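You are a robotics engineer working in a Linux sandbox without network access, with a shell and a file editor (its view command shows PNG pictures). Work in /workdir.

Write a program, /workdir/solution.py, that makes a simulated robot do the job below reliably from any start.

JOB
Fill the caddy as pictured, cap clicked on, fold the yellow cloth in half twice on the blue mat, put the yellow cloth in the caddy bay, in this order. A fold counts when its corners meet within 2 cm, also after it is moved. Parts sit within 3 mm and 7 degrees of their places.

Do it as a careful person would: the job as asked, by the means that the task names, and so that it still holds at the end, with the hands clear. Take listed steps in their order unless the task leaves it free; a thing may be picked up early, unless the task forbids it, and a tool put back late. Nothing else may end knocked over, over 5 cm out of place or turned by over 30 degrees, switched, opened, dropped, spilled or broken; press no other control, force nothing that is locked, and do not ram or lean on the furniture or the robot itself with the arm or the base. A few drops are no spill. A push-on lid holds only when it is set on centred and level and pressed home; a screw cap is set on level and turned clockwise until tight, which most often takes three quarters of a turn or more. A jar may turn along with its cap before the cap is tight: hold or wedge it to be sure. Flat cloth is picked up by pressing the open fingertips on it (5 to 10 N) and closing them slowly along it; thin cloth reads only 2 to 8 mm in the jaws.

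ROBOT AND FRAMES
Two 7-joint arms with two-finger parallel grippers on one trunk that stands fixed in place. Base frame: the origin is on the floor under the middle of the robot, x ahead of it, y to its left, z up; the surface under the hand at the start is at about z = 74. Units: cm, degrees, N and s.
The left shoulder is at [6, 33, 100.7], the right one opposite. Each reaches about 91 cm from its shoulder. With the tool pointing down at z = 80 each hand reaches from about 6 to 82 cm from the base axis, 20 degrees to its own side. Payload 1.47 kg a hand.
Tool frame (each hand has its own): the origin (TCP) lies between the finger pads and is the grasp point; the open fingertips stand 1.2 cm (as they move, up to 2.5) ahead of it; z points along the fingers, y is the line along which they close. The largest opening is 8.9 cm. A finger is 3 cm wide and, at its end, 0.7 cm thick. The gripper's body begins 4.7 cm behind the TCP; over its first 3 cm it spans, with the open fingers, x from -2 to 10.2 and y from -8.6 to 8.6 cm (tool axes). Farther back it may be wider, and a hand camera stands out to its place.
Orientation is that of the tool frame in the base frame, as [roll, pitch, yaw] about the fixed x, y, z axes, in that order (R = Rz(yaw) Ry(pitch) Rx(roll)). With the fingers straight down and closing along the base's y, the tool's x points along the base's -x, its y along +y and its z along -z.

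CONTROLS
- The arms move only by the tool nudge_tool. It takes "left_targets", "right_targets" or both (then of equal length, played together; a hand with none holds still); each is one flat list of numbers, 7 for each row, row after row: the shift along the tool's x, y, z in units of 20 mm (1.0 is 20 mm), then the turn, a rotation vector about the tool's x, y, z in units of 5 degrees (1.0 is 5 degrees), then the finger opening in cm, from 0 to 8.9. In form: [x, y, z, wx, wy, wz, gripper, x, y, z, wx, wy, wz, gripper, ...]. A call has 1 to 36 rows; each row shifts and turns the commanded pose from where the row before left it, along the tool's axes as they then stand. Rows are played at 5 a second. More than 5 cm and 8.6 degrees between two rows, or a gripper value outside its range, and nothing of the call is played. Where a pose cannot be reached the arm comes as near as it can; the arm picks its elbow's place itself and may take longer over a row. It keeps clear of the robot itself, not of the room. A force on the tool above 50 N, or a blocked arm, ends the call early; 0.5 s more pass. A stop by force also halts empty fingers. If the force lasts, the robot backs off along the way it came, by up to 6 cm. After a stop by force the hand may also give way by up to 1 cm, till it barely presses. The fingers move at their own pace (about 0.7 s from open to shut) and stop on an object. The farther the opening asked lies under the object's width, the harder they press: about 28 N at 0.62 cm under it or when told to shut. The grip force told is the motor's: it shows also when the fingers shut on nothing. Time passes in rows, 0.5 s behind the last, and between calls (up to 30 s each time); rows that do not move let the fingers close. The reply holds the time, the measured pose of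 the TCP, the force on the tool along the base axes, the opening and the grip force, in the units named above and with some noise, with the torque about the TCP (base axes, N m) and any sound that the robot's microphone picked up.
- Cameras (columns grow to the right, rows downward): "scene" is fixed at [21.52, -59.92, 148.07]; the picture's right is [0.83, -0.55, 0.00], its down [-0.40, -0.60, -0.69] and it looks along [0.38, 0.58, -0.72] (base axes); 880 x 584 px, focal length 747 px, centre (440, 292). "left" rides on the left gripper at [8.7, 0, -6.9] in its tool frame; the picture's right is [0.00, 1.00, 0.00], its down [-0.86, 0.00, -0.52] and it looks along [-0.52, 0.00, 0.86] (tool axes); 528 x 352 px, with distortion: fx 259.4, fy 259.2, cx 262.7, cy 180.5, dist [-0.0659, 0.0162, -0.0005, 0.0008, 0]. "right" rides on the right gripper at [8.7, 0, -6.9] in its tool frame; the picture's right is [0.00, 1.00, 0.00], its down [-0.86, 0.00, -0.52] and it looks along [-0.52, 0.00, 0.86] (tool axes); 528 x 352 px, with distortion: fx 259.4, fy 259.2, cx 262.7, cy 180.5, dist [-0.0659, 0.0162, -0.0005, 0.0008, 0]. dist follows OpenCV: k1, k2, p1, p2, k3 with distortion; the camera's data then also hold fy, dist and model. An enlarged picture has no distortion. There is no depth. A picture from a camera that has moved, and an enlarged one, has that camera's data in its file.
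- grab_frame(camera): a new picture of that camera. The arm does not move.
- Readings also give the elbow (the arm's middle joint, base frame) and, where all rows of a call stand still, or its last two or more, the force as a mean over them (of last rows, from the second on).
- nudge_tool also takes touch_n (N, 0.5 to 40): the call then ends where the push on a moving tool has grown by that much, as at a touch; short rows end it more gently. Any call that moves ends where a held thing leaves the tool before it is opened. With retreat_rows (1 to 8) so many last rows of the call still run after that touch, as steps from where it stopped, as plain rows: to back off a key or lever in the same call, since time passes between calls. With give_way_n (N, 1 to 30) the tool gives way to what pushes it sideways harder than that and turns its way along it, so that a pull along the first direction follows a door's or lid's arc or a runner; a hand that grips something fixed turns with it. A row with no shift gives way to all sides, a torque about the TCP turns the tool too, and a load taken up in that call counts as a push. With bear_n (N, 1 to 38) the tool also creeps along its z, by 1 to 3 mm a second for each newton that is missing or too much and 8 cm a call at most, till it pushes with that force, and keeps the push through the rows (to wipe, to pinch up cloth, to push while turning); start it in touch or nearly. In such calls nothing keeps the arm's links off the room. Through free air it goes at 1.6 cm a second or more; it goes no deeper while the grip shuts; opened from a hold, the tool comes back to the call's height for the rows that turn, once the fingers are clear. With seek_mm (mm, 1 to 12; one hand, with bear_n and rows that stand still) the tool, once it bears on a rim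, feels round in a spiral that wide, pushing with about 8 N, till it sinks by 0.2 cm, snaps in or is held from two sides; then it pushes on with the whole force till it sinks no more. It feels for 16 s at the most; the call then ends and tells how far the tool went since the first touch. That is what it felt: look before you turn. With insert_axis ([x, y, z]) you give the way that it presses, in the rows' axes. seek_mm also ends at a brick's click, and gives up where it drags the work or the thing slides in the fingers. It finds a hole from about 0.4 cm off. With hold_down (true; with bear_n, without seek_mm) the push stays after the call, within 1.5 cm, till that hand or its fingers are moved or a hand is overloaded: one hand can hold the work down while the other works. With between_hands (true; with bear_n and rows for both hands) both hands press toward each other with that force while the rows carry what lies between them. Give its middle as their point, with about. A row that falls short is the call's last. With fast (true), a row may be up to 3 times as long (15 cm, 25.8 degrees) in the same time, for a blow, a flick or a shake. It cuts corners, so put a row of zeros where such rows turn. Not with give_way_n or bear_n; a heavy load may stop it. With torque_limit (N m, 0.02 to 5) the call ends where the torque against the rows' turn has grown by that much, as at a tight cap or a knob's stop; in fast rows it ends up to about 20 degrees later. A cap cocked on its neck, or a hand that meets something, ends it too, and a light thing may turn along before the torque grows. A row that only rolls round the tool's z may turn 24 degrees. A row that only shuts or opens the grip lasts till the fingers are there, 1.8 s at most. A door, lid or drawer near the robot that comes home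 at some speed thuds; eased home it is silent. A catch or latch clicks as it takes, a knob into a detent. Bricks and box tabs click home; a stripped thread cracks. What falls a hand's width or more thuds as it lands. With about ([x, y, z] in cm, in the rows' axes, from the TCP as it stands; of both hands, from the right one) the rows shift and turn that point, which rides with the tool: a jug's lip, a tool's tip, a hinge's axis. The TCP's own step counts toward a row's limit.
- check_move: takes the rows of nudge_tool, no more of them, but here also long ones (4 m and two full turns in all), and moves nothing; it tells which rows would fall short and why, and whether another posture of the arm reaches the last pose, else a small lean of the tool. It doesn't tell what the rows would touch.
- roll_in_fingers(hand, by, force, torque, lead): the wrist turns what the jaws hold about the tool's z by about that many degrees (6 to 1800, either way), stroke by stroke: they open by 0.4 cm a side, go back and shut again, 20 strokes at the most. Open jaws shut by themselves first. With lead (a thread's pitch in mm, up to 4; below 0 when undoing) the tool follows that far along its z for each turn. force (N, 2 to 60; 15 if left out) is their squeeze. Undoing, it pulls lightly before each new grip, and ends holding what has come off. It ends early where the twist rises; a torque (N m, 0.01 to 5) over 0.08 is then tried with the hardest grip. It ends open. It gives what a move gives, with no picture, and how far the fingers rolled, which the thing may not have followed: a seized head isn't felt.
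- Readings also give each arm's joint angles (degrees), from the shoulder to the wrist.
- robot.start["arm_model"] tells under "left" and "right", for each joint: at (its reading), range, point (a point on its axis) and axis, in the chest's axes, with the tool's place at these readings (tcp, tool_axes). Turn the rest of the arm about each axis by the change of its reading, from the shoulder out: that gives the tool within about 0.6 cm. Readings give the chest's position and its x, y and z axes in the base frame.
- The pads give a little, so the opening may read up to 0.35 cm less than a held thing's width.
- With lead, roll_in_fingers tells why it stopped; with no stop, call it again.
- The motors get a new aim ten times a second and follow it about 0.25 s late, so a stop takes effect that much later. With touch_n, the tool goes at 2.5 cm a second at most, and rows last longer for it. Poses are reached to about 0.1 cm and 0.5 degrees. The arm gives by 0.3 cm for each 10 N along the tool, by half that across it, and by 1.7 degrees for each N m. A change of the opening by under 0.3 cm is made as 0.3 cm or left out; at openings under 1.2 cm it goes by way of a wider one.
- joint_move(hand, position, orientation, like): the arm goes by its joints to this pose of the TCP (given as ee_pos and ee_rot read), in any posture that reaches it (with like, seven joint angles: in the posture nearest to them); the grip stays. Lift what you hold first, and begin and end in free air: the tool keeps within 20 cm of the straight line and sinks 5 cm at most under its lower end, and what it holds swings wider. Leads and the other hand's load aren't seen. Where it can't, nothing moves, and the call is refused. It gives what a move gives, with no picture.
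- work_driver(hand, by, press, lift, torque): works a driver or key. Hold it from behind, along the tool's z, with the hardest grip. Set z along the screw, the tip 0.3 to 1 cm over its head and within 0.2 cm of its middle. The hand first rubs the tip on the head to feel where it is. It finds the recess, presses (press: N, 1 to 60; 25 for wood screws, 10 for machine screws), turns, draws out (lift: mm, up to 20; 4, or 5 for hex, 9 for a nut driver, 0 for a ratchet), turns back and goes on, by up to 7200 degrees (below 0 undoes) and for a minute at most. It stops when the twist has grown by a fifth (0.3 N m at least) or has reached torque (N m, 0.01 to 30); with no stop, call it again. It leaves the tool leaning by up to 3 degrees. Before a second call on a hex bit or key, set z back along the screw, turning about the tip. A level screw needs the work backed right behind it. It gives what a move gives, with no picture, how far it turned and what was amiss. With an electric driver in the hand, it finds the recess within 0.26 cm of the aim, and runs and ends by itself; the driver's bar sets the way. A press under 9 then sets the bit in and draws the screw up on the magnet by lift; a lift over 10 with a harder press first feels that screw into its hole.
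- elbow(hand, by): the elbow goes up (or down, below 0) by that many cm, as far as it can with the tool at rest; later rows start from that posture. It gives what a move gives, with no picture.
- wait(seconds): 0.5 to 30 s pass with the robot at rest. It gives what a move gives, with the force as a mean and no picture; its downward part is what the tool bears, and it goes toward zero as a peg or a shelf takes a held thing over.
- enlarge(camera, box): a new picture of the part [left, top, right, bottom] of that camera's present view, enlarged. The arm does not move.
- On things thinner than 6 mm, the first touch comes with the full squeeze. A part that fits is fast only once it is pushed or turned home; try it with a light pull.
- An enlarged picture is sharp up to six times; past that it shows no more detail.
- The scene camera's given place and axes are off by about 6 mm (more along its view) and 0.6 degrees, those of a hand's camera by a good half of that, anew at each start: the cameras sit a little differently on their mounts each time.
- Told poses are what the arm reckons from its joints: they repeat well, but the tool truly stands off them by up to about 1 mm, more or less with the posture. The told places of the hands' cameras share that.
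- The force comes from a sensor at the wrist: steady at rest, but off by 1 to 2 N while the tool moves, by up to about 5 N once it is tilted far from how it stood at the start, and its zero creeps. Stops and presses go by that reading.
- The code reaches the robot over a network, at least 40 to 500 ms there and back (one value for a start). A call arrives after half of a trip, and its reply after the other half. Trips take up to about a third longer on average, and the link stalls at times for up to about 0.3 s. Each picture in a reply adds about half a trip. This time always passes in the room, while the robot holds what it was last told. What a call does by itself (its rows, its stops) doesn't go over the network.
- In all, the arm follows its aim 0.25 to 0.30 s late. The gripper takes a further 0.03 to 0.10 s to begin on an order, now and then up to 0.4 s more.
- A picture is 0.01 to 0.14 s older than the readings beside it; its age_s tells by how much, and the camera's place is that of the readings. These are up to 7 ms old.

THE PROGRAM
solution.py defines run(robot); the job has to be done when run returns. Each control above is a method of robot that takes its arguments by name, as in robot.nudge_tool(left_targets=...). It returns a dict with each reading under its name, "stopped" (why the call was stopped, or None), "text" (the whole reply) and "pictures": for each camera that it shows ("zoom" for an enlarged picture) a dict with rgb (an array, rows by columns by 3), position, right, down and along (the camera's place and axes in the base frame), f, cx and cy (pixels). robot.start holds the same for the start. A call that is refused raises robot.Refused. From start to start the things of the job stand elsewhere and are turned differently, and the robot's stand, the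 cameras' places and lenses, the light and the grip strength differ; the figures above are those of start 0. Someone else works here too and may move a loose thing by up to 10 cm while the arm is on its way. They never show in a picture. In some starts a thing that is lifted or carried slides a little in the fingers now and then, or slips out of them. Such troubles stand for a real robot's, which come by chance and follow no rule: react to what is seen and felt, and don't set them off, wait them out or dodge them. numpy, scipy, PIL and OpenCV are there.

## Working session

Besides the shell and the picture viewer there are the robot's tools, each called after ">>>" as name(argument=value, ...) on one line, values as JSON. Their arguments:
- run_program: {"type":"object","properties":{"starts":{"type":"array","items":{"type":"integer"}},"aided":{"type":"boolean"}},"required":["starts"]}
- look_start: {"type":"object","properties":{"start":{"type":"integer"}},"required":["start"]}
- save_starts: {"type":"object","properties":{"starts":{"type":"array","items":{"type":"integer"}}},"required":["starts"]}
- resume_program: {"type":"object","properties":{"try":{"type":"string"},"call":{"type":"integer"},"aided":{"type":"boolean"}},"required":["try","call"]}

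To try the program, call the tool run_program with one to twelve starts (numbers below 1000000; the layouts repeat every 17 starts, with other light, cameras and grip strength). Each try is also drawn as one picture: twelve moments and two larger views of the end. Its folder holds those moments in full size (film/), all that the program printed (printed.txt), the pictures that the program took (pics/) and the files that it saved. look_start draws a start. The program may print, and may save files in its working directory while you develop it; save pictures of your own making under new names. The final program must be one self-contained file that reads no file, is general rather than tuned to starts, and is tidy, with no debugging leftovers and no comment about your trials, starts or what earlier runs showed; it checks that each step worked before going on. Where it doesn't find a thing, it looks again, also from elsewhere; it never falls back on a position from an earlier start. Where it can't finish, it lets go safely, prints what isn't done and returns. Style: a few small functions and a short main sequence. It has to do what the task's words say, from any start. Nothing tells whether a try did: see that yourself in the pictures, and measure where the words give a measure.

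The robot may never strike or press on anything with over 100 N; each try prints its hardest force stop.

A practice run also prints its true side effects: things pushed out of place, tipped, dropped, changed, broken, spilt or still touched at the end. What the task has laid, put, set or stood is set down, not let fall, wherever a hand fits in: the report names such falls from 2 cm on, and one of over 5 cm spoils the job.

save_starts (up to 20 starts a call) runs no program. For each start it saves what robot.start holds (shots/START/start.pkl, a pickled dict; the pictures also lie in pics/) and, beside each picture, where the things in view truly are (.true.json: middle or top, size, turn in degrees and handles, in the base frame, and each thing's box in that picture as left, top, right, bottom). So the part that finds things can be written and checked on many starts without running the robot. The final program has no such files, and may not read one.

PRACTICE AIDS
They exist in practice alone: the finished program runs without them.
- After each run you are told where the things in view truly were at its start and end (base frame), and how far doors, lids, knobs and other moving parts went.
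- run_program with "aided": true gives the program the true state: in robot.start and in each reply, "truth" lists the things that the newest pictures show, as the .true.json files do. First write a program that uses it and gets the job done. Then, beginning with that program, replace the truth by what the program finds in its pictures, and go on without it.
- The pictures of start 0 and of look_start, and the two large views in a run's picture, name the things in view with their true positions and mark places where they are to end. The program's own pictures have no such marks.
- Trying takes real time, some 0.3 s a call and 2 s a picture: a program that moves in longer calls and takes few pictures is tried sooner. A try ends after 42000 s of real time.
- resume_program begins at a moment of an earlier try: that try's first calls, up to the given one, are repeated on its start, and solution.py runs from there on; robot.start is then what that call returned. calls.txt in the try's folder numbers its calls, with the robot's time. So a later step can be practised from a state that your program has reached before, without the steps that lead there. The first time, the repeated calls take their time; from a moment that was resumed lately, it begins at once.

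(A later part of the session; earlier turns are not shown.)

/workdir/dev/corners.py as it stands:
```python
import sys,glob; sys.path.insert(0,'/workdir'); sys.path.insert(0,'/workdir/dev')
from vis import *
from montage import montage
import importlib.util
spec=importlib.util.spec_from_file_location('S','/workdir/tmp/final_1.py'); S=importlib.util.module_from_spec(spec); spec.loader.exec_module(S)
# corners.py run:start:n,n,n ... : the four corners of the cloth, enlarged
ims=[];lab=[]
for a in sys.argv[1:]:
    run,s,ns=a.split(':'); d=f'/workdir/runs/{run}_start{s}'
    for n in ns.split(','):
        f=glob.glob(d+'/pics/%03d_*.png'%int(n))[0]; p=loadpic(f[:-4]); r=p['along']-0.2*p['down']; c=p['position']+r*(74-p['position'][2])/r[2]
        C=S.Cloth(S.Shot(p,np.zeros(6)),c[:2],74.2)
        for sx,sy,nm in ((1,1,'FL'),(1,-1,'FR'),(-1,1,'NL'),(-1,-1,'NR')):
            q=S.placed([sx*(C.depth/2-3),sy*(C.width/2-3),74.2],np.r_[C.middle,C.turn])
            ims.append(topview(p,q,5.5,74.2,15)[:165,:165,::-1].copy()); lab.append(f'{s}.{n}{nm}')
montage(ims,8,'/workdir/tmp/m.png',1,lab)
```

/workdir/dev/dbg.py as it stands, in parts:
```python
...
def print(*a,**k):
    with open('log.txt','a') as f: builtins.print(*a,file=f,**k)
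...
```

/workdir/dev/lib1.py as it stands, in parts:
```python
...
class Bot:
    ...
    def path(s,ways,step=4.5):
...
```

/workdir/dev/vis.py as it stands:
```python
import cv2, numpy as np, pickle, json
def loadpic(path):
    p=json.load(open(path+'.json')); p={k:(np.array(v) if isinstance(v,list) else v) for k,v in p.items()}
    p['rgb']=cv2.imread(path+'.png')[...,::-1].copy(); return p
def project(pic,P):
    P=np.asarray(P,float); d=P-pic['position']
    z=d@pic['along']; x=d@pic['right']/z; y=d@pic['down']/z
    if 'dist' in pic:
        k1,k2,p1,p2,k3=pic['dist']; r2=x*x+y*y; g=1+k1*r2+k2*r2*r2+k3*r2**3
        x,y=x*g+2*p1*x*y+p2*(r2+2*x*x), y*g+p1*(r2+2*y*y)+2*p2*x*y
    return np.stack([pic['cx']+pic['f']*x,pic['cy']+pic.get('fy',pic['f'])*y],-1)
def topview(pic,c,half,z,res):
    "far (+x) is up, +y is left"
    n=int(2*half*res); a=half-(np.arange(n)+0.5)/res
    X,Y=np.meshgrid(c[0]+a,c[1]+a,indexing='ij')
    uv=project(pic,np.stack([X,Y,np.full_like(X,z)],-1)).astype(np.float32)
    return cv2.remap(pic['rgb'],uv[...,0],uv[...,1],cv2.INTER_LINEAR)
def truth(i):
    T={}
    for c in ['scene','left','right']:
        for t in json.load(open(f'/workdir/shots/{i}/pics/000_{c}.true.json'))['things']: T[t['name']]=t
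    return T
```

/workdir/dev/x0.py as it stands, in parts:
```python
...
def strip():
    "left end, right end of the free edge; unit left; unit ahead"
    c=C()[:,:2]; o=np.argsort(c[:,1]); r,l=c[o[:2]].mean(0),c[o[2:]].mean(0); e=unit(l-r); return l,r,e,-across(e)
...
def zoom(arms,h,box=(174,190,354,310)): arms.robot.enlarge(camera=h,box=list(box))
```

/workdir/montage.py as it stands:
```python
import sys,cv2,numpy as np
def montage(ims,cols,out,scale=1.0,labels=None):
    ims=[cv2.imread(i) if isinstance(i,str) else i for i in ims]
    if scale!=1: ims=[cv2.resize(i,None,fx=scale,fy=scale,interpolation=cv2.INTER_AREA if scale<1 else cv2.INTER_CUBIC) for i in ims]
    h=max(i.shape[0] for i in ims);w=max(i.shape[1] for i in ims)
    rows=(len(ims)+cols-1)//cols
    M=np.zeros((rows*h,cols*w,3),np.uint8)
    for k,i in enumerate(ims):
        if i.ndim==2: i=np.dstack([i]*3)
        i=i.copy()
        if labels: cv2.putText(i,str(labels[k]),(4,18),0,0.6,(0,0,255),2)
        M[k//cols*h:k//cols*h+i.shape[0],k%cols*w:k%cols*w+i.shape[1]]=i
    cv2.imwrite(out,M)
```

>>> resume_program(try="056_start110", call=194, aided=true)

```text
start 110: the program ran to its end; ended at 541 s after 70 calls; force stops 0; side effects: none; picture: runs/057_start110/film.png
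truly, at the start (base frame, cm): white caddy middle [74.5, -17.4, 75.4], turned -172.0 degrees; screen spray middle [60.0, -42.5, 79.3], turned 134.0 degrees; dust brush middle [56.6, -29.3, 78.4], turned -128.0 degrees; swab tube middle [53.4, -40.6, 78.0], turned -23.0 degrees; cleaning putty pot middle [58.9, -19.3, 76.1], turned -179.0 degrees; spray cap middle [83.0, -37.7, 75.4], turned 76.0 degrees; yellow cloth middle [74.4, 23.8, 75.7], its own corners [[79.6, 29.6, 74.7], [70.9, 26.5, 74.1], [64.3, 13.8, 74.2], [85.1, 21.1, 74.2]], 29% lying open; blue mat top [70.2, 3.5, 74.1], turned -90.0 degrees; caddy bay top [74.0, -13.9, 74.6], turned -172.0 degrees; white charging lead middle [62.6, -51.5, 74.2]; wide white plug middle [74.0, -48.8, 74.4], turned -90.0 degrees; slim white plug middle [74.0, -54.2, 74.4], turned -90.0 degrees
truly, at the end (base frame, cm): white caddy middle [74.5, -17.4, 75.4], turned -172.0 degrees; screen spray middle [83.0, -26.0, 79.8], turned 124.0 degrees; dust brush middle [78.5, -26.6, 78.9], turned -147.0 degrees; swab tube middle [74.7, -27.2, 78.4], turned -2.0 degrees; cleaning putty pot middle [69.4, -27.9, 76.5], turned -149.0 degrees; spray cap middle [83.0, -26.0, 84.1], turned 105.0 degrees; yellow cloth middle [66.9, 14.6, 74.4], its own corners [[76.5, 0.3, 74.6], [53.0, 0.2, 74.5], [52.6, 29.2, 74.6], [74.3, 28.9, 74.3]], 86% lying open; blue mat top [70.2, 3.5, 74.1], turned -90.0 degrees; caddy bay top [74.0, -14.0, 74.6], turned -172.0 degrees
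```

```bash
cd /workdir; cut -c1-260 runs/057_start110/log.txt; cat > dev/zz.py <<'E'
import sys,glob; sys.path.insert(0,'/workdir'); sys.path.insert(0,'/workdir/dev')
import cv2
from montage import montage
fs=[f for d in sys.argv[1:] for f in sorted(glob.glob(f'/workdir/runs/{d}*/pics/*zoom.png'))]
ims=[]
for f in fs:
    im=cv2.imread(f); k=300/max(im.shape[:2]); im=cv2.resize(im,None,fx=k,fy=k,interpolation=cv2.INTER_AREA)
    ims.append(cv2.copyMakeBorder(im,0,300-im.shape[0],0,300-im.shape[1],cv2.BORDER_CONSTANT))
montage(ims,5,'/workdir/tmp/z.png',1,[f.split('/')[-3]+'.'+f.split('/')[-1][:3] for f in fs])
E
python3 dev/zz.py 057
```

```text
WORK [51.   -0.08]
  SEE [65.42 13.44] area 755 w 29.35 d 26.42 full 0.974 turn -1.5 |52.1,-0.8,0.2 74.5,1.2,0.4 76.6,27.9,0.8 52.9,28.4,0.1| gap 37.7/37.7 409.4 01:19 #0
  close [75.23  0.41] |52.1,-0.8,0.2 74.5,1.2,0.4 76.6,27.9,0.8 52.9,28.4,0.1| gap 37.7/37.7
##  sim 412.3 01:19:18
SPREAD 180 doubt -1.46 (Pinch(spot=array([55.18, 27.2 ]), yaw=89.96250053759826, lean=array([0., 0.])), Pinch(spot=array([54.48,  0.25]), yaw=90.01776804449634, lean=array([0., 0.]))) (90, 90) 26.964310612346406
  pinched l w0.27 f7 Fz-0 r w0.27 f8 Fz0 |54.2,-1.1,0.3 72.8,1.3,0.4 74.7,28.0,0.9 54.6,28.3,0.1| gap 35.6/35.6
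  taut 26.57 |53.7,-0.4,27.1 55.7,1.1,4.1 53.8,29.4,3.2 53.4,29.4,27.0| gap 29.8/38.2
  SEE [66.09 14.31] area 737 w 30.03 d 26.24 full 0.935 turn 2.0 |75.6,0.2,0.6 53.7,0.1,0.4 52.8,29.0,0.5 75.9,29.2,0.3| gap 36.7/36.7 448.6 01:22 #2
  close [55.51  0.83] |75.6,0.2,0.6 53.7,0.1,0.4 52.8,29.0,0.5 75.9,29.2,0.3| gap 36.7/36.7
##  sim 451.5 01:22:50
  ironed [ 0.1 -0.7  3.6] |75.6,0.2,0.6 53.5,-0.2,0.5 52.8,29.0,0.5 75.9,29.2,0.3| gap 37.0/37.0
  close [55.51  0.83] |75.6,0.2,0.6 53.5,-0.3,0.4 52.8,29.0,0.5 75.9,29.2,0.3| gap 37.0/37.0
##  sim 463.5 01:23:49
  SEE [66.08 14.34] area 734 w 29.99 d 26.10 full 0.938 turn 1.9 |75.6,0.2,0.6 53.5,-0.3,0.4 52.8,29.0,0.5 75.9,29.2,0.3| gap 37.0/37.0 466.4 01:23 #5
SPREAD 180 doubt -1.46 (Pinch(spot=array([55.12, 27.83]), yaw=91.49092801800201, lean=array([0., 0.])), Pinch(spot=array([55.9 ,  1.04]), yaw=90.28437270919092, lean=array([0., 0.]))) (90, 90) 26.79825593189894
  pinched l w0.23 f28 Fz0 r w0.23 f28 Fz0 |75.2,-0.1,0.9 55.1,0.4,0.2 53.5,29.0,0.9 74.0,28.8,0.9| gap 36.3/36.3
  taut 25.99 |55.8,-0.5,3.9 53.2,0.5,27.2 52.7,29.2,27.5 55.3,28.4,3.2| gap 29.9/38.1
  SEE [65.49 13.96] area 727 w 29.49 d 25.51 full 0.966 turn 1.5 |53.5,-1.0,0.2 75.2,1.1,0.4 75.4,28.9,0.3 52.6,28.2,0.2| gap 37.1/37.1 498.3 01:26 #6
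  close [75.62  1.54] |53.5,-1.0,0.2 75.2,1.1,0.4 75.4,28.9,0.3 52.6,28.2,0.2| gap 37.1/37.1
##  sim 501.2 01:26:55
SPREAD 180 doubt -1.45 (Pinch(spot=array([54.93, 27.16]), yaw=91.27794900225705, lean=array([0., 0.])), Pinch(spot=array([55.75,  0.25]), yaw=91.8848230317129, lean=array([0., 0.]))) (90, 90) 26.9208040093893
  pinched l w0.23 f28 Fz-0 r w0.27 f6 Fz-0 |55.0,-1.0,0.2 73.3,1.0,0.4 73.8,29.1,0.5 53.9,28.2,0.3| gap 35.5/35.5
  taut 26.63 |53.7,-0.1,27.0 55.1,0.5,3.8 54.3,29.1,3.1 53.1,29.2,27.3| gap 29.3/37.7
  SEE [65.6  14.69] area 739 w 29.62 d 26.10 full 0.956 turn 0.9 |76.5,0.3,0.6 53.0,0.2,0.5 52.6,29.2,0.6 74.3,28.9,0.3| gap 37.5/37.5 538.5 01:32 #8
  close [54.77  1.69] |76.5,0.3,0.6 53.0,0.2,0.5 52.6,29.2,0.6 74.3,28.9,0.3| gap 37.5/37.5
##  sim 540.5 01:32:56
```

View /workdir/tmp/z.png

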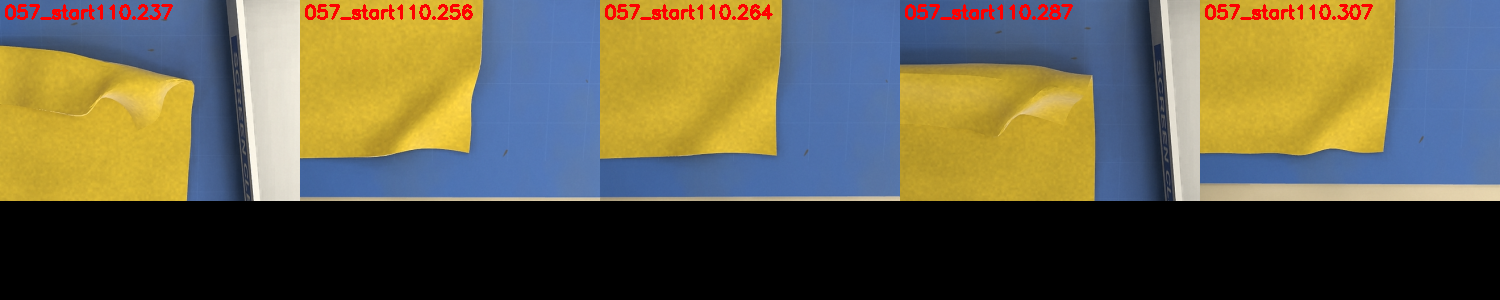

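```bash
cd /workdir; ls runs/056_start101 runs/056_start101/film | head -30; cat dev/shear.py | head -50; grep -h "FOLD1\|PACKET\|fringe\|BAY off\|hangs\|placed\|  over\|laid\|EDGE\|patted" runs/052_start68/log.txt | cut -c1-260
```

```text
runs/056_start101:
calls.txt
film
film.png
pics
printed.txt
solution.py

runs/056_start101/film:
00_0s.png
01_41s.png
02_71s.png
03_93s.png
04_121s.png
05_154s.png
06_194s.png
07_244s.png
08_305s.png
09_358s.png
10_446s.png
11_551s.png
import glob,re,numpy as np
np.set_printoptions(precision=1,suppress=True,linewidth=200,sign=' ',floatmode='fixed')
def cs(l): return np.array([[float(v) for v in t.split(',')] for t in l.split('|')[1].split()])
def hd(a): return np.array([np.cos(np.radians(a)),np.sin(np.radians(a))])
R=[]
import sys
for f in sorted(sum([glob.glob(f'runs/{r}_start*/log.txt') for r in sys.argv[1:]],[])):
    P=None
    for l in open(f):
        if l.startswith('PACKET'):
            c=cs(l); o=np.argsort(-c[:,2],kind='stable'); a=float(re.search(r'pose \[\s*\S+\s+\S+\s+(\S+?)\s*\]',l)[1])
            P=(c[:,:2]-c[:,:2].mean(0))@np.array([hd(a),hd(a-90)]).T; Pz=c[:,2]
        if l.startswith('  laid') and P is not None:
            yaw=float(re.search(r'\[\s*\S+\s+\S+\s+\S+\s+(\S+)',l)[1])
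        if l.startswith('BAY') and P is not None:
            c=cs(l); o=np.argsort(-(c[:,2]+Pz),kind='stable'); Bq=(c[:,:2]-c[:,:2].mean(0))@np.array([-hd(yaw),-hd(yaw-90)]).T
            print(f[5:-8].ljust(12),'u',P[o,0],'>',Bq[o,0],' v',P[o,1],'>',Bq[o,1],'z',c[o,2]-0.4,l.split('gap')[-1].strip())
            if abs(P).max()<2: R.append([P[o,0],Bq[o,0],P[o,1],Bq[o,1]])
            P=None
print(np.round(np.mean(R,0),2)); print(np.round(np.std(R,0),2))
FOLD1 {'left': Pinch(spot=array([52.79, 35.04]), yaw=90.83303980193647, lean=array([0., 0.])), 'right': Pinch(spot=array([52.77,  9.16]), yaw=90.00000452703853, lean=array([0., 0.]))}
  hangs |65.5,4.1,1.4 36.6,5.8,1.3 36.6,6.0,1.2 65.6,4.8,1.3| gap 29.0/29.0
EDGE right 15.948245622022785 45 |62.2,10.2,0.9 33.0,10.4,-0.3 33.1,10.6,-0.8 62.3,10.5,0.2| gap 29.3/29.3
  placed r w0.28 f27 Fz0 [59.08 15.83 78.5  89.51 15.2  -0.23] |62.4,10.4,0.8 60.0,10.4,3.9 58.8,10.6,3.5 62.4,10.5,0.2| gap 3.6/4.9
  patted |62.4,10.3,0.4 62.7,10.2,0.8 62.2,10.2,0.9 62.4,10.5,0.2| gap 0.5/0.8
PACKET pose [47.4  17.59 -0.21] strip 29.797575923056996 14.602369017569618 extent [ 0.58 -7.42] [15.49  7.45] |62.4,10.3,0.4 62.7,10.2,0.8 62.2,10.2,0.9 62.4,10.5,0.2| gap 0.5/0.8
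  fringe 0.50 |62.4,10.3,0.4 62.7,10.2,0.8 62.2,10.2,0.9 62.4,10.5,0.2| gap 0.5/0.8
EDGE right 16.096878337965137 45 |33.3,11.9,-0.6 32.9,11.7,0.2 32.8,12.2,0.3 33.5,12.0,-0.7| gap 0.7/1.2
  over r w0.44 f27 Fz0 [ 62.46 -14.83 104.15  97.3    0.07   0.21] |62.6,-19.0,29.2 63.1,-19.0,29.6 63.5,-18.4,29.8 62.3,-18.8,28.9| gap 1.3/1.6 [55.78 -9.85  7.64 -0.96  0.26]
  laid r w0.44 f27 Fz-0 [ 50.55 -16.39  78.23  97.55  29.61   4.13] |51.1,-20.5,3.2 51.3,-20.6,3.8 51.5,-20.1,4.1 50.9,-20.2,2.8| gap 0.6/1.4
  patted |49.6,-20.8,0.8 49.9,-21.0,1.3 49.7,-20.4,1.5 49.6,-20.8,0.6| gap 0.6/1.0
BAY off [-0.28  0.74] inward [-0.28  0.74] |49.6,-20.8,0.8 49.9,-21.0,1.3 49.7,-20.4,1.5 49.6,-20.8,0.6| gap 0.6/1.0
  fringe 0.41 |49.6,-20.8,0.8 49.9,-21.0,1.3 49.7,-20.4,1.5 49.6,-20.8,0.6| gap 0.6/1.0
```

```bash
cd /workdir; python3 dev/shear.py 048 052 054 055; python3 - <<'E'
import sys,glob; sys.path.insert(0,'dev')
import cv2
from montage import montage
ims=[];lab=[]
for s in (101,103,104,105,106,107,109,111,112,102):
    fs=sorted(glob.glob(f'runs/056_start{s}/pics/*zoom.png'))
    for f in fs if s==102 else fs[-2:]:
        im=cv2.imread(f); h,w=im.shape[:2]; im=im[:, (w-h)//2:(w+h)//2] if w>h else im
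        ims.append(cv2.resize(im,(250,250),interpolation=cv2.INTER_AREA)); lab.append(f'{s}.'+f.split('/')[-1][:3])
montage(ims,6,'tmp/z.png',1,lab)
E
```

```text
048_start51  u [ 0.0  0.3  0.0 -0.4] > [ 0.2  0.3 -0.0 -0.5]  v [-0.1 -0.9  0.5  0.4] > [-0.5 -1.3  0.8  0.9] z [ 1.6  1.0  0.3  0.2] 2.3/2.5
048_start51  u [-0.4  0.1  0.4 -0.0] > [-0.4 -0.4  0.5  0.3]  v [ 0.0  0.1  0.1 -0.2] > [-0.2  0.7 -0.1 -0.4] z [ 0.9  1.2  0.8  0.7] 1.3/1.4
048_start53  u [-0.7  0.2 -0.3  0.8] > [-0.5  0.1  0.2  0.2]  v [ 0.1  0.3 -0.3 -0.1] > [-0.1 -0.0 -0.0  0.1] z [ 1.8  1.1  0.3  0.1] 0.7/1.8
048_start54  u [-0.5 -0.1  0.4  0.2] > [-0.5 -0.0  0.3  0.2]  v [ 0.2 -0.1  0.1 -0.2] > [-0.1 -0.3  0.3  0.1] z [ 0.8  0.7  0.5  0.1] 0.9/1.1
048_start58  u [ 0.2  0.4 -0.0 -0.6] > [ 0.3  0.4 -0.0 -0.7]  v [-0.0  0.3 -0.3  0.0] > [-1.0  0.2  0.0  0.8] z [ 1.7  1.5  0.4  0.1] 2.1/2.6
048_start59  u [-0.4  0.2  0.2 -0.0] > [-0.4  0.3  0.2 -0.1]  v [-0.5  0.2  0.3 -0.0] > [-0.6 -0.1  0.3  0.4] z [ 1.4  1.1  0.4  0.3] 1.1/1.6
048_start60  u [-0.1  0.0  0.1 -0.1] > [-0.2  0.1  0.1 -0.1]  v [-0.0 -0.0  0.3 -0.2] > [-0.1 -0.2  0.3  0.1] z [ 1.1  0.7  0.4  0.2] 0.5/0.9
048_start61  u [-0.4  0.0  0.2  0.1] > [-0.4  0.1  0.3  0.1]  v [-0.0 -0.1  0.2 -0.1] > [-0.3 -0.2  0.2  0.2] z [ 1.4  0.8  0.2  0.1] 0.9/1.5
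048_start63  u [-0.2  0.1  0.1  0.1] > [-0.3  0.3 -0.0  0.0]  v [ 0.0  0.3  0.6 -1.0] > [-0.4 -0.1  0.6 -0.1] z [ 0.9  0.7  0.4  0.2] 1.0/1.1
048_start65  u [-0.3  0.1  0.2 -0.0] > [-0.4  0.0  0.2  0.1]  v [ 0.1 -0.0  0.2 -0.2] > [ 0.3  0.0  0.1 -0.5] z [ 0.9  0.3  0.1  0.1] 0.9/1.2
052_start66  u [-0.2  0.3  0.1 -0.1] > [-0.5  0.2  0.2  0.1]  v [ 0.1 -0.1  0.2 -0.0] > [ 0.2  0.1  0.2 -0.5] z [ 1.3  0.9  0.6  0.6] 0.9/1.1
052_start68  u [-0.2  0.3 -0.0 -0.0] > [-0.3  0.3  0.0  0.0]  v [ 0.1  0.1  0.0 -0.2] > [-0.0 -0.2  0.1  0.1] z [ 1.1  0.9  0.4  0.2] 0.6/1.0
052_start69  u [-0.2  0.4  0.0 -0.3] > [-0.4  0.2 -0.1  0.2]  v [-0.3 -0.2  0.3  0.1] > [-0.1 -0.1  0.1  0.1] z [ 1.6  1.3  1.4  0.7] 0.6/1.1
052_start70  u [-0.5  0.0  0.4  0.1] > [-0.4  0.1  0.2  0.2]  v [ 0.3  0.1 -0.0 -0.4] > [ 0.5  0.2  0.1 -0.9] z [ 0.4  0.2  0.1  0.1] 1.6/1.6
052_start71  u [-0.4  0.0  0.2  0.1] > [-0.6 -0.0  0.2  0.4]  v [ 0.0 -0.1  0.1 -0.1] > [ 0.4  0.2  0.4 -1.1] z [ 1.0  0.5  0.4  0.2] 1.8/2.0
052_start72  u [-0.4  0.1  0.2  0.0] > [-0.4  0.3  0.1  0.0]  v [-0.0 -0.0  0.1 -0.0] > [ 0.4 -0.0 -0.0 -0.4] z [ 0.6  0.4  0.2  0.1] 0.9/1.0
052_start73  u [-0.7  0.4 -0.3  0.6] > [-0.6  0.4 -0.2  0.5]  v [ 0.2  0.2 -0.1 -0.2] > [-0.1 -0.1  0.0  0.2] z [ 1.3  0.9  0.4  0.3] 1.2/1.5
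052_start74  u [-0.5  0.1  0.3  0.0] > [-0.6  0.1  0.4  0.2]  v [-0.1  0.0  0.2 -0.1] > [-0.2 -0.1  0.3  0.0] z [ 1.1  0.7  0.3  0.2] 1.2/1.4
052_start75  u [-0.5  0.1  0.3  0.1] > [-0.6  0.1  0.3  0.1]  v [-0.0 -0.0  0.2 -0.1] > [ 0.2 -0.0  0.1 -0.2] z [ 0.8  0.4  0.2  0.1] 0.9/1.1
052_start75  u [-1.0  0.4  0.0  0.5] > [-0.6  0.6  0.1 -0.1]  v [ 0.3  0.2  0.0 -0.6] > [-0.3 -0.2  0.2  0.3] z [ 0.8  0.5  0.2  0.1] 1.2/1.2
052_start76  u [-0.3 -0.4  0.5  0.1] > [-0.1 -0.0  0.3 -0.1]  v [-0.3  0.1  0.2  0.1] > [-0.7 -0.6  0.5  0.9] z [ 1.4  1.3  0.3  0.2] 1.6/2.0
052_start79  u [-0.8  0.2  0.4  0.3] > [-0.8  0.3  0.3  0.2]  v [-0.1  0.2  0.1 -0.3] > [-0.3 -0.2  0.2  0.4] z [ 1.1  0.8  0.3  0.1] 1.2/1.6
054_start13  u [-0.5 -0.3  0.4  0.4] > [-0.6 -0.3  0.4  0.5]  v [ 0.0  0.3 -0.0 -0.3] > [-0.3 -0.1  0.2  0.3] z [ 1.3  0.9  0.8  0.2] 1.3/1.7
054_start5   u [-0.3  0.1  0.1  0.1] > [-0.4  0.1  0.1  0.2]  v [ 0.1  0.0  0.0 -0.2] > [-0.0 -0.2  0.1  0.0] z [ 0.6  0.4  0.3  0.1] 0.5/0.7
054_start8   u [-0.2  0.1  0.1  0.0] > [-0.3  0.3  0.0 -0.0]  v [-0.2  0.2  0.1 -0.0] > [-0.5 -0.2  0.3  0.5] z [ 0.8  0.6  0.4  0.2] 1.0/1.2
[[-0.4  0.1  0.2  0.1]
 [-0.4  0.1  0.2  0.1]
 [-0.0  0.0  0.1 -0.1]
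 [-0.2 -0.1  0.2  0.1]]
[[ 0.2  0.2  0.2  0.3]
 [ 0.2  0.2  0.2  0.3]
 [ 0.2  0.2  0.2  0.2]
 [ 0.4  0.3  0.2  0.5]]
```

View /workdir/tmp/z.png

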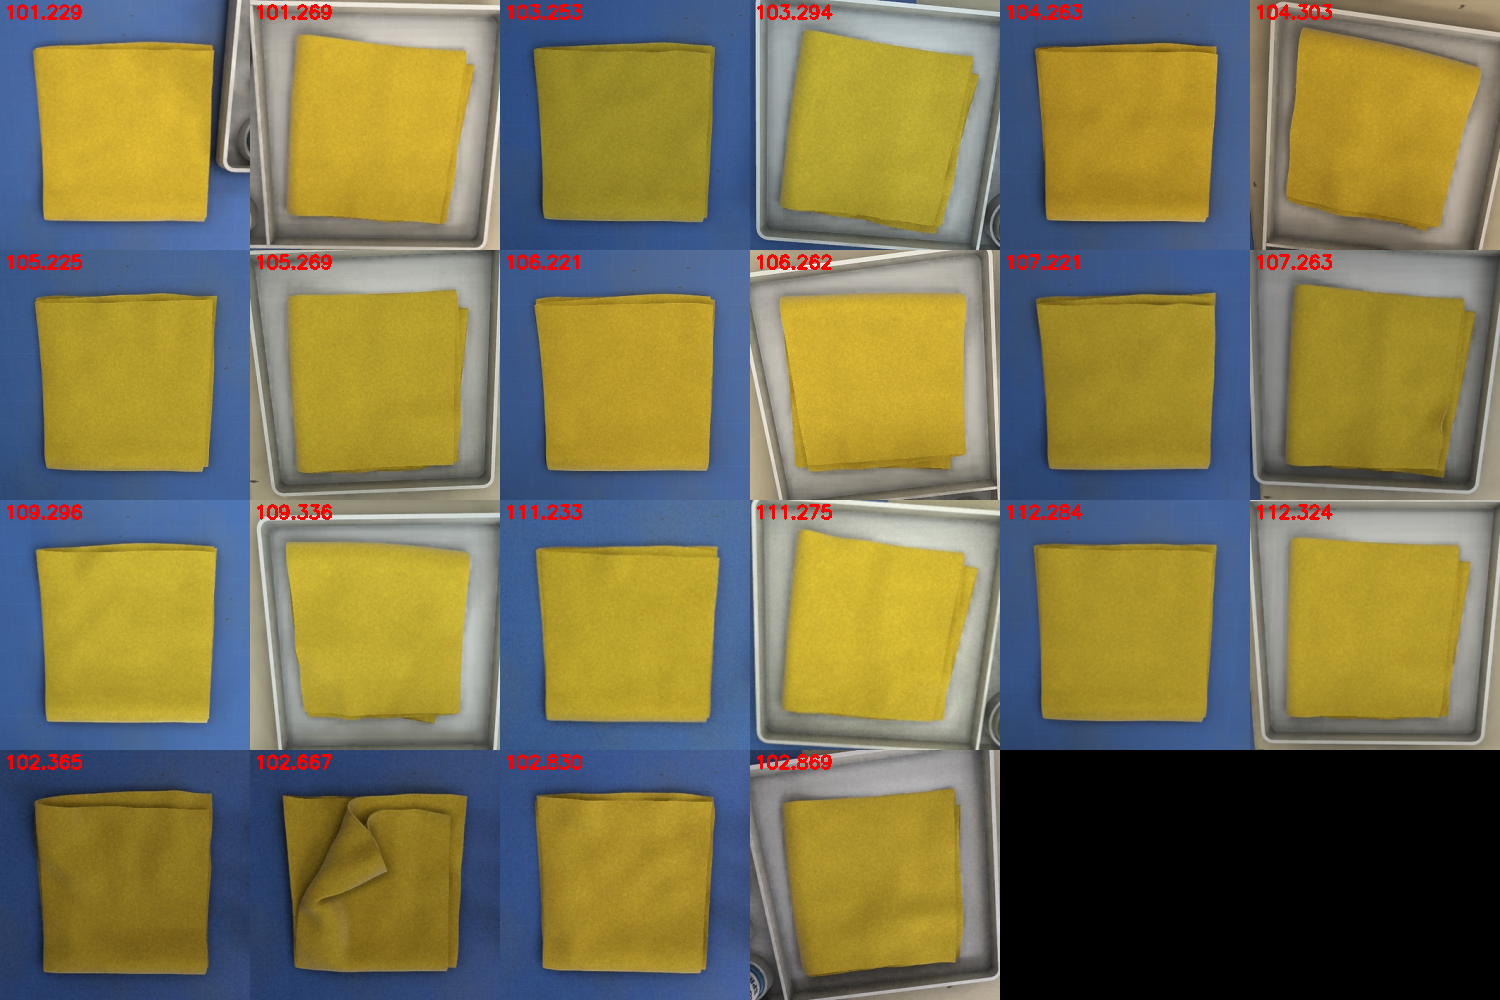

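```bash
cd /workdir; cat > dev/shear2.py <<'E'
import glob,re,sys,numpy as np
np.set_printoptions(precision=1,suppress=True,linewidth=200,sign=' ',floatmode='fixed')
def cs(l): return np.array([[float(v) for v in t.split(',')] for t in l.split('|')[1].split()])
def hd(a): return np.array([np.cos(np.radians(a)),np.sin(np.radians(a))])
for f in sorted(sum([glob.glob(f'runs/{r}_start*/log.txt') for r in sys.argv[1:]],[])):
    S={}
    for l in open(f):
        k=l.split()[0] if l.strip() else ''
        if k in('PACKET','EDGE','gripped','freed','over','laid','PAT','patted') and '|' in l: S[k]=l
        if k=='BAY' and 'laid' in S:
            S['BAY']=l; st=np.array(re.search(r'\[(.*?)\]',S['laid'])[1].split(),float); yaw=st[3]
            o=np.argsort(-(cs(S['laid'])[:,2]+cs(S['gripped'])[:,2]),kind='stable')
            def v(k,a):
                c=cs(S[k])[o]; q=c[:,:2]@-hd(a-90+90); return '%s %+.1f'%(k[:4],(q[:2].mean()-q[2:].mean()))
            c=cs(S['over'])[o].mean(0); so=np.array(re.search(r'\[(.*?)\]',S['over'])[1].split(),float)
            print(f[5:-8].ljust(12),'tilt',S['EDGE'].split()[3],'yaw %4.0f'%yaw,'lean',st[4:6],'w',S['gripped'].split()[2],'|',v('EDGE',90),v('gripped',90),v('freed',90),v('over',so[3]),v('laid',yaw),v('PAT',yaw) if 'PAT' in S else '',v('BAY',yaw),'| corner aside %.1f up %.1f'%((c[:2]-so[:2])@-hd(so[3]),c[2]+74-so[2]),l.split('gap')[-1].strip())
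            S={}
E
python3 dev/shear2.py 048 052 054
```

```text
048_start51  tilt 45 yaw   98 lean [ 23.5   3.2] w w0.44 | EDGE +0.2 grip +0.2 free +0.1 over +0.1 laid +0.1  BAY +0.2 | corner aside 4.2 up -1.4 2.3/2.5
048_start51  tilt 45 yaw   98 lean [ 23.9   3.1] w w0.44 | EDGE -0.1 grip -0.1 free -0.1 over -0.2 laid -0.1  BAY +0.1 | corner aside 4.1 up -1.0 1.3/1.4
048_start53  tilt 45 yaw   -0 lean [  6.6 -23.0] w w0.44 | EDGE -0.4 grip -0.7 free -0.7 over -0.3 laid -0.3  BAY -0.4 | corner aside 3.5 up -1.7 0.7/1.8
048_start54  tilt 35 yaw   92 lean [ 23.7   1.1] w w0.44 | EDGE -0.6 grip -0.5 free -0.6 over -0.6 laid -0.5  BAY -0.6 | corner aside 4.1 up -0.8 0.9/1.1
048_start58  tilt 45 yaw    0 lean [  0.3 -24.3] w w0.44 | EDGE +0.5 grip +0.5 free +0.6 over +0.8 laid +0.8  BAY +0.7 | corner aside 3.8 up -0.8 2.1/2.6
048_start59  tilt 45 yaw   98 lean [ 23.6   3.5] w w0.45 | EDGE -0.2 grip -0.2 free -0.2 over -0.2 laid -0.2  BAY -0.1 | corner aside 3.8 up -0.8 1.1/1.6
048_start60  tilt 35 yaw   86 lean [24.0 -1.3] w w0.43 | EDGE -0.1 grip +0.0 free +0.1 over -0.0 laid +0.2  BAY -0.1 | corner aside 4.0 up -0.8 0.5/0.9
048_start61  tilt 45 yaw   90 lean [23.8 -0.1] w w0.43 | EDGE -0.5 grip -0.4 free -0.4 over -0.4 laid -0.3  BAY -0.4 | corner aside 3.8 up -0.9 0.9/1.5
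048_start63  tilt 45 yaw   75 lean [22.8 -6.4] w w0.45 | EDGE -0.2 grip -0.2 free -0.1 over -0.1 laid -0.0  BAY +0.0 | corner aside 4.1 up -1.2 1.0/1.1
048_start65  tilt 45 yaw   90 lean [ 24.0   0.1] w w0.44 | EDGE -0.2 grip -0.2 free -0.2 over -0.2 laid -0.2  BAY -0.4 | corner aside 3.8 up -0.9 0.9/1.2
052_start66  tilt 45 yaw  103 lean [ 29.2   6.5] w w0.44 | EDGE +0.0 grip +0.1 free +0.1 over +0.0 laid +0.1 PAT -0.2 BAY -0.3 | corner aside 4.0 up -0.9 0.9/1.1
052_start68  tilt 45 yaw   98 lean [ 29.6   4.1] w w0.44 | EDGE +0.0 grip -0.0 free -0.0 over -0.1 laid +0.1 PAT -0.1 BAY -0.1 | corner aside 4.0 up -0.8 0.6/1.0
052_start69  tilt 40 yaw   86 lean [30.1 -1.8] w w0.44 | EDGE -0.1 grip -0.2 free -0.2 over -0.2 laid -0.2 PAT -0.4 BAY -0.4 | corner aside 3.6 up -0.7 0.6/1.1
052_start70  tilt 45 yaw   -0 lean [  8.8 -28.1] w w0.43 | EDGE -0.6 grip -0.5 free -0.5 over -0.2 laid -0.1 PAT -0.3 BAY -0.4 | corner aside 3.6 up -1.5 1.6/1.6
052_start71  tilt 35 yaw   92 lean [ 29.8   1.5] w w0.43 | EDGE -0.3 grip -0.3 free -0.5 over -0.5 laid -0.3 PAT -0.6 BAY -0.6 | corner aside 3.9 up -0.8 1.8/2.0
052_start72  tilt 45 yaw    6 lean [  3.4 -29.6] w w0.43 | EDGE -0.2 grip -0.2 free +0.0 over +0.1 laid +0.0 PAT -0.1 BAY -0.1 | corner aside 3.9 up -0.9 0.9/1.0
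052_start73  tilt 45 yaw   87 lean [29.6 -1.5] w w0.43 | EDGE -0.4 grip -0.3 free -0.2 over -0.4 laid -0.2 PAT -0.3 BAY -0.3 | corner aside 3.7 up -1.0 1.2/1.5
052_start74  tilt 45 yaw  100 lean [ 29.2   5.5] w w0.44 | EDGE -0.4 grip -0.5 free -0.4 over -0.5 laid -0.4 PAT -0.5 BAY -0.5 | corner aside 3.9 up -1.2 1.2/1.4
052_start75  tilt 45 yaw    1 lean [  0.5 -30.1] w w0.43 | EDGE -0.5 grip -0.5 free -0.4 over -0.1 laid -0.1 PAT -0.5 BAY -0.5 | corner aside 3.8 up -0.6 0.9/1.1
052_start75  tilt 45 yaw    1 lean [  0.6 -29.9] w w0.43 | EDGE -0.6 grip -0.7 free -0.5 over -0.4 laid -0.3 PAT +0.0 BAY +0.0 | corner aside 3.7 up -0.7 1.2/1.2
052_start76  tilt 45 yaw   97 lean [ 29.6   3.9] w w0.44 | EDGE -0.6 grip -0.8 free -0.8 over -0.8 laid -0.9 PAT -0.2 BAY -0.2 | corner aside 3.8 up -0.5 1.6/2.0
052_start79  tilt 45 yaw   90 lean [ 29.7   0.0] w w0.43 | EDGE -0.7 grip -0.7 free -0.7 over -0.7 laid -0.5 PAT -0.5 BAY -0.5 | corner aside 3.7 up -0.7 1.2/1.6
054_start13  tilt 45 yaw   95 lean [ 29.4   2.7] w w0.44 | EDGE -0.8 grip -0.8 free -0.8 over -0.7 laid -0.9 PAT -1.1 BAY -0.9 | corner aside 3.7 up -0.7 1.3/1.7
054_start5   tilt 45 yaw   87 lean [30.0 -1.6] w w0.45 | EDGE -0.2 grip -0.2 free +0.0 over -0.1 laid -0.0 PAT -0.2 BAY -0.2 | corner aside 3.9 up -0.6 0.5/0.7
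054_start8   tilt 45 yaw   98 lean [ 29.5   4.0] w w0.44 | EDGE -0.1 grip +0.1 free +0.3 over +0.2 laid +0.6 PAT -0.0 BAY -0.0 | corner aside 3.8 up -1.1 1.0/1.2
```

```bash
cd /workdir; cat > dev/shear2.py <<'E'
import glob,re,sys,numpy as np
np.set_printoptions(precision=1,suppress=True,linewidth=200,sign='+',floatmode='fixed')
def cs(l): return np.array([[float(v) for v in t.split(',')] for t in l.split('|')[1].split()])
def hd(a): return np.array([np.cos(np.radians(a)),np.sin(np.radians(a))])
def tz(lean):
    t=np.radians(np.hypot(*lean)); return np.r_[np.array(lean)/max(np.hypot(*lean),1e-9)*np.sin(t),-np.cos(t)]
for f in sorted(sum([glob.glob(f'runs/{r}_start*/log.txt') for r in sys.argv[1:]],[])):
    S={}
    for l in open(f):
        k=l.split()[0] if l.strip() else ''
        if k in('PACKET','EDGE','gripped','freed','over','laid','PAT','patted') and '|' in l: S[k]=l
        if k=='BAY' and 'laid' in S:
            S['BAY']=l; st=np.array(re.search(r'\[(.*?)\]',S['laid'])[1].split(),float); yaw=st[3]; tilt=float(S['EDGE'].split()[3])
            so=np.array(re.search(r'\[(.*?)\]',S['over'])[1].split(),float)
            o=np.argsort(cs(S['over'])[:,:2]@-hd(so[3]-90)*-1-0*cs(S['EDGE'])[:,2],kind='stable')[::-1]
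            o=np.argsort(-(cs(S['PACKET'])[:,2]+cs(S['EDGE'])[:,2]+cs(S['BAY'])[:,2]),kind='stable')
            def v(k,d):
                q=cs(S[k])[o]@-np.array(d); return '%s %s'%(k[:4],q-q.mean())
            inw=np.r_[hd(yaw-90),0]
            print(f[5:-8].ljust(11),v('EDGE',(1,0,0)),v('gripped',tz((tilt,0))),v('over',tz(so[4:6])),v('laid',tz(st[4:6])),v('PAT',inw) if 'PAT' in S else '',v('BAY',inw),l.split('gap')[-1].strip())
            S={}
E
python3 dev/shear2.py 048 052 054
```

```text
048_start51 EDGE [+0.1 -0.8 +0.4 +0.2] grip [+0.2 -0.7 +0.4 +0.0] over [+0.2 -0.6 +0.4 +0.1] laid [+0.4 -0.8 +0.4 +0.0]  BAY [-0.5 -1.3 +0.8 +0.9] 2.3/2.5
048_start51 EDGE [+0.1 +0.1 +0.1 -0.2] grip [+0.4 +0.3 -0.4 -0.3] over [+0.3 +0.4 -0.6 -0.2] laid [+0.4 +0.4 -0.7 -0.1]  BAY [-0.2 -0.1 +0.7 -0.4] 1.3/1.4
048_start53 EDGE [+0.4 +0.5 -0.4 -0.4] grip [+0.7 +0.6 -0.5 -0.8] over [+0.7 +0.6 -0.5 -0.8] laid [+0.6 +0.5 -0.3 -0.8]  BAY [-0.1 -0.0 -0.0 +0.1] 0.7/1.8
048_start54 EDGE [+0.3 +0.0 +0.0 -0.3] grip [+0.5 +0.1 +0.0 -0.5] over [+0.4 +0.1 +0.1 -0.5] laid [+0.4 +0.1 +0.1 -0.6]  BAY [-0.1 -0.3 +0.3 +0.1] 0.9/1.1
048_start58 EDGE [+0.2 +0.3 -0.3 -0.2] grip [-0.2 +0.6 -0.1 -0.2] over [-0.5 +0.7 -0.1 -0.2] laid [-0.4 +0.7 -0.1 -0.2]  BAY [-1.0 +0.2 +0.0 +0.8] 2.1/2.6
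048_start59 EDGE [-0.2 +0.3 +0.2 -0.2] grip [-0.0 +0.3 +0.2 -0.5] over [-0.1 +0.3 +0.2 -0.4] laid [-0.1 +0.3 +0.1 -0.4]  BAY [-0.6 -0.1 +0.3 +0.4] 1.1/1.6
048_start60 EDGE [+0.1 +0.0 +0.1 -0.4] grip [+0.4 +0.2 +0.2 -0.7] over [+0.4 +0.1 +0.1 -0.6] laid [+0.3 +0.1 +0.1 -0.6]  BAY [-0.1 -0.2 +0.3 +0.1] 0.5/0.9
048_start61 EDGE [+0.2 -0.0 +0.2 -0.2] grip [+0.3 -0.1 +0.2 -0.4] over [+0.2 -0.0 +0.2 -0.4] laid [+0.2 +0.1 +0.2 -0.4]  BAY [-0.3 -0.2 +0.2 +0.2] 0.9/1.5
048_start63 EDGE [+0.1 +0.4 -1.0 +0.4] grip [+0.5 +0.3 -1.3 +0.5] over [+0.3 +0.3 -1.1 +0.5] laid [+0.2 +0.1 -0.7 +0.4]  BAY [-0.4 -0.1 -0.1 +0.6] 1.0/1.1
048_start65 EDGE [+0.2 +0.0 +0.1 -0.3] grip [+0.3 +0.0 +0.1 -0.5] over [+0.3 -0.0 +0.2 -0.4] laid [+0.3 -0.0 +0.1 -0.4]  BAY [+0.3 +0.0 +0.1 -0.5] 0.9/1.2
052_start66 EDGE [+0.2 -0.0 +0.1 -0.2] grip [+0.3 -0.1 +0.1 -0.3] over [+0.2 -0.1 +0.1 -0.3] laid [+0.3 -0.1 +0.1 -0.3] PAT [+0.3 +0.1 -0.1 -0.2] BAY [+0.2 +0.1 +0.2 -0.5] 0.9/1.1
052_start68 EDGE [+0.3 +0.2 -0.2 -0.4] grip [+0.5 +0.2 -0.2 -0.5] over [+0.4 +0.2 -0.2 -0.5] laid [+0.4 +0.2 -0.2 -0.4] PAT [-0.0 -0.2 +0.1 +0.1] BAY [-0.0 -0.2 +0.1 +0.1] 0.6/1.0
052_start69 EDGE [-0.1 -0.2 +0.2 +0.0] grip [+0.2 -0.1 +0.2 -0.3] over [+0.1 -0.1 +0.2 -0.2] laid [+0.1 -0.2 +0.1 +0.0] PAT [-0.1 -0.2 +0.2 +0.1] BAY [-0.1 -0.1 +0.1 +0.1] 0.6/1.1
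052_start70 EDGE [+0.4 +0.2 -0.1 -0.4] grip [+0.6 +0.3 -0.1 -0.8] over [+0.6 +0.2 -0.1 -0.6] laid [+0.5 +0.3 -0.1 -0.7] PAT [+0.4 +0.2 +0.1 -0.6] BAY [+0.5 +0.2 +0.1 -0.9] 1.6/1.6
052_start71 EDGE [+0.2 -0.1 +0.1 -0.3] grip [+0.5 +0.2 +0.1 -0.8] over [+0.5 +0.2 +0.1 -0.7] laid [+0.5 +0.2 +0.1 -0.9] PAT [+0.4 +0.2 +0.4 -0.9] BAY [+0.4 +0.2 +0.4 -1.1] 1.8/2.0
052_start72 EDGE [+0.1 +0.0 -0.1 -0.2] grip [+0.2 +0.1 +0.1 -0.4] over [+0.2 +0.1 -0.0 -0.3] laid [+0.3 +0.1 -0.1 -0.3] PAT [+0.2 +0.1 +0.1 -0.3] BAY [+0.4 -0.0 -0.0 -0.4] 0.9/1.0
052_start73 EDGE [+0.3 +0.3 -0.2 -0.3] grip [+0.5 +0.2 -0.2 -0.5] over [+0.5 +0.2 -0.3 -0.4] laid [+0.5 +0.1 -0.3 -0.4] PAT [-0.2 -0.0 +0.0 +0.2] BAY [-0.1 -0.1 +0.0 +0.2] 1.2/1.5
052_start74 EDGE [+0.1 +0.1 +0.1 -0.2] grip [+0.3 +0.1 +0.1 -0.4] over [+0.1 +0.1 +0.2 -0.4] laid [+0.2 +0.1 +0.2 -0.5] PAT [+0.3 +0.1 +0.1 -0.5] BAY [-0.2 -0.1 +0.3 +0.0] 1.2/1.4
052_start75 EDGE [+0.1 +0.0 +0.0 -0.2] grip [+0.3 +0.1 +0.1 -0.4] over [+0.2 +0.0 +0.2 -0.3] laid [+0.2 +0.0 +0.2 -0.4] PAT [+0.1 -0.0 +0.1 -0.1] BAY [+0.2 -0.0 +0.1 -0.2] 0.9/1.1
052_start75 EDGE [+0.5 +0.2 -0.6 -0.0] grip [+0.7 +0.4 -1.0 -0.2] over [+0.6 +0.3 -0.9 -0.1] laid [+0.5 +0.3 -0.7 -0.0] PAT [-0.3 -0.2 +0.3 +0.3] BAY [-0.3 -0.2 +0.3 +0.2] 1.2/1.2
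052_start76 EDGE [+0.0 +0.3 -0.1 -0.2] grip [+0.1 +0.2 -0.0 -0.3] over [+0.1 +0.2 -0.0 -0.3] laid [+0.1 +0.2 -0.1 -0.3] PAT [-0.8 -0.6 +0.5 +0.8] BAY [-0.7 -0.6 +0.5 +0.9] 1.6/2.0
052_start79 EDGE [+0.2 +0.2 -0.0 -0.3] grip [+0.2 +0.2 +0.0 -0.5] over [+0.2 +0.2 +0.1 -0.4] laid [+0.1 +0.1 -0.0 -0.3] PAT [-0.3 -0.2 +0.2 +0.4] BAY [-0.3 -0.2 +0.2 +0.4] 1.2/1.6
054_start13 EDGE [+0.2 +0.4 -0.0 -0.5] grip [+0.3 +0.4 -0.0 -0.7] over [+0.2 +0.3 -0.0 -0.5] laid [+0.3 +0.3 -0.0 -0.6] PAT [+0.1 +0.1 +0.1 -0.4] BAY [-0.3 -0.1 +0.2 +0.3] 1.3/1.7
054_start5  EDGE [+0.2 +0.2 -0.0 -0.3] grip [+0.5 +0.2 -0.1 -0.5] over [+0.4 +0.2 -0.1 -0.4] laid [+0.4 +0.1 -0.1 -0.4] PAT [-0.0 -0.1 +0.1 +0.1] BAY [-0.0 -0.2 +0.1 +0.0] 0.5/0.7
054_start8  EDGE [+0.0 +0.2 +0.0 -0.3] grip [+0.2 +0.2 -0.0 -0.4] over [+0.2 +0.2 -0.0 -0.4] laid [+0.1 +0.2 +0.0 -0.3] PAT [-0.5 -0.3 +0.3 +0.5] BAY [-0.5 -0.2 +0.3 +0.5] 1.0/1.2
```

```bash
cd /workdir; sed -i 's/sx\*(C.depth\/2-3),sy\*(C.width\/2-3)/sx*(C.depth\/2-3),sy*(C.width\/2-3)/' dev/corners.py; python3 dev/corners.py 056:110:248,258,717,726 056:102:340,350,642,651,807,815 048:51:247,257 046:42:254,263
```

```text
(no output)
```

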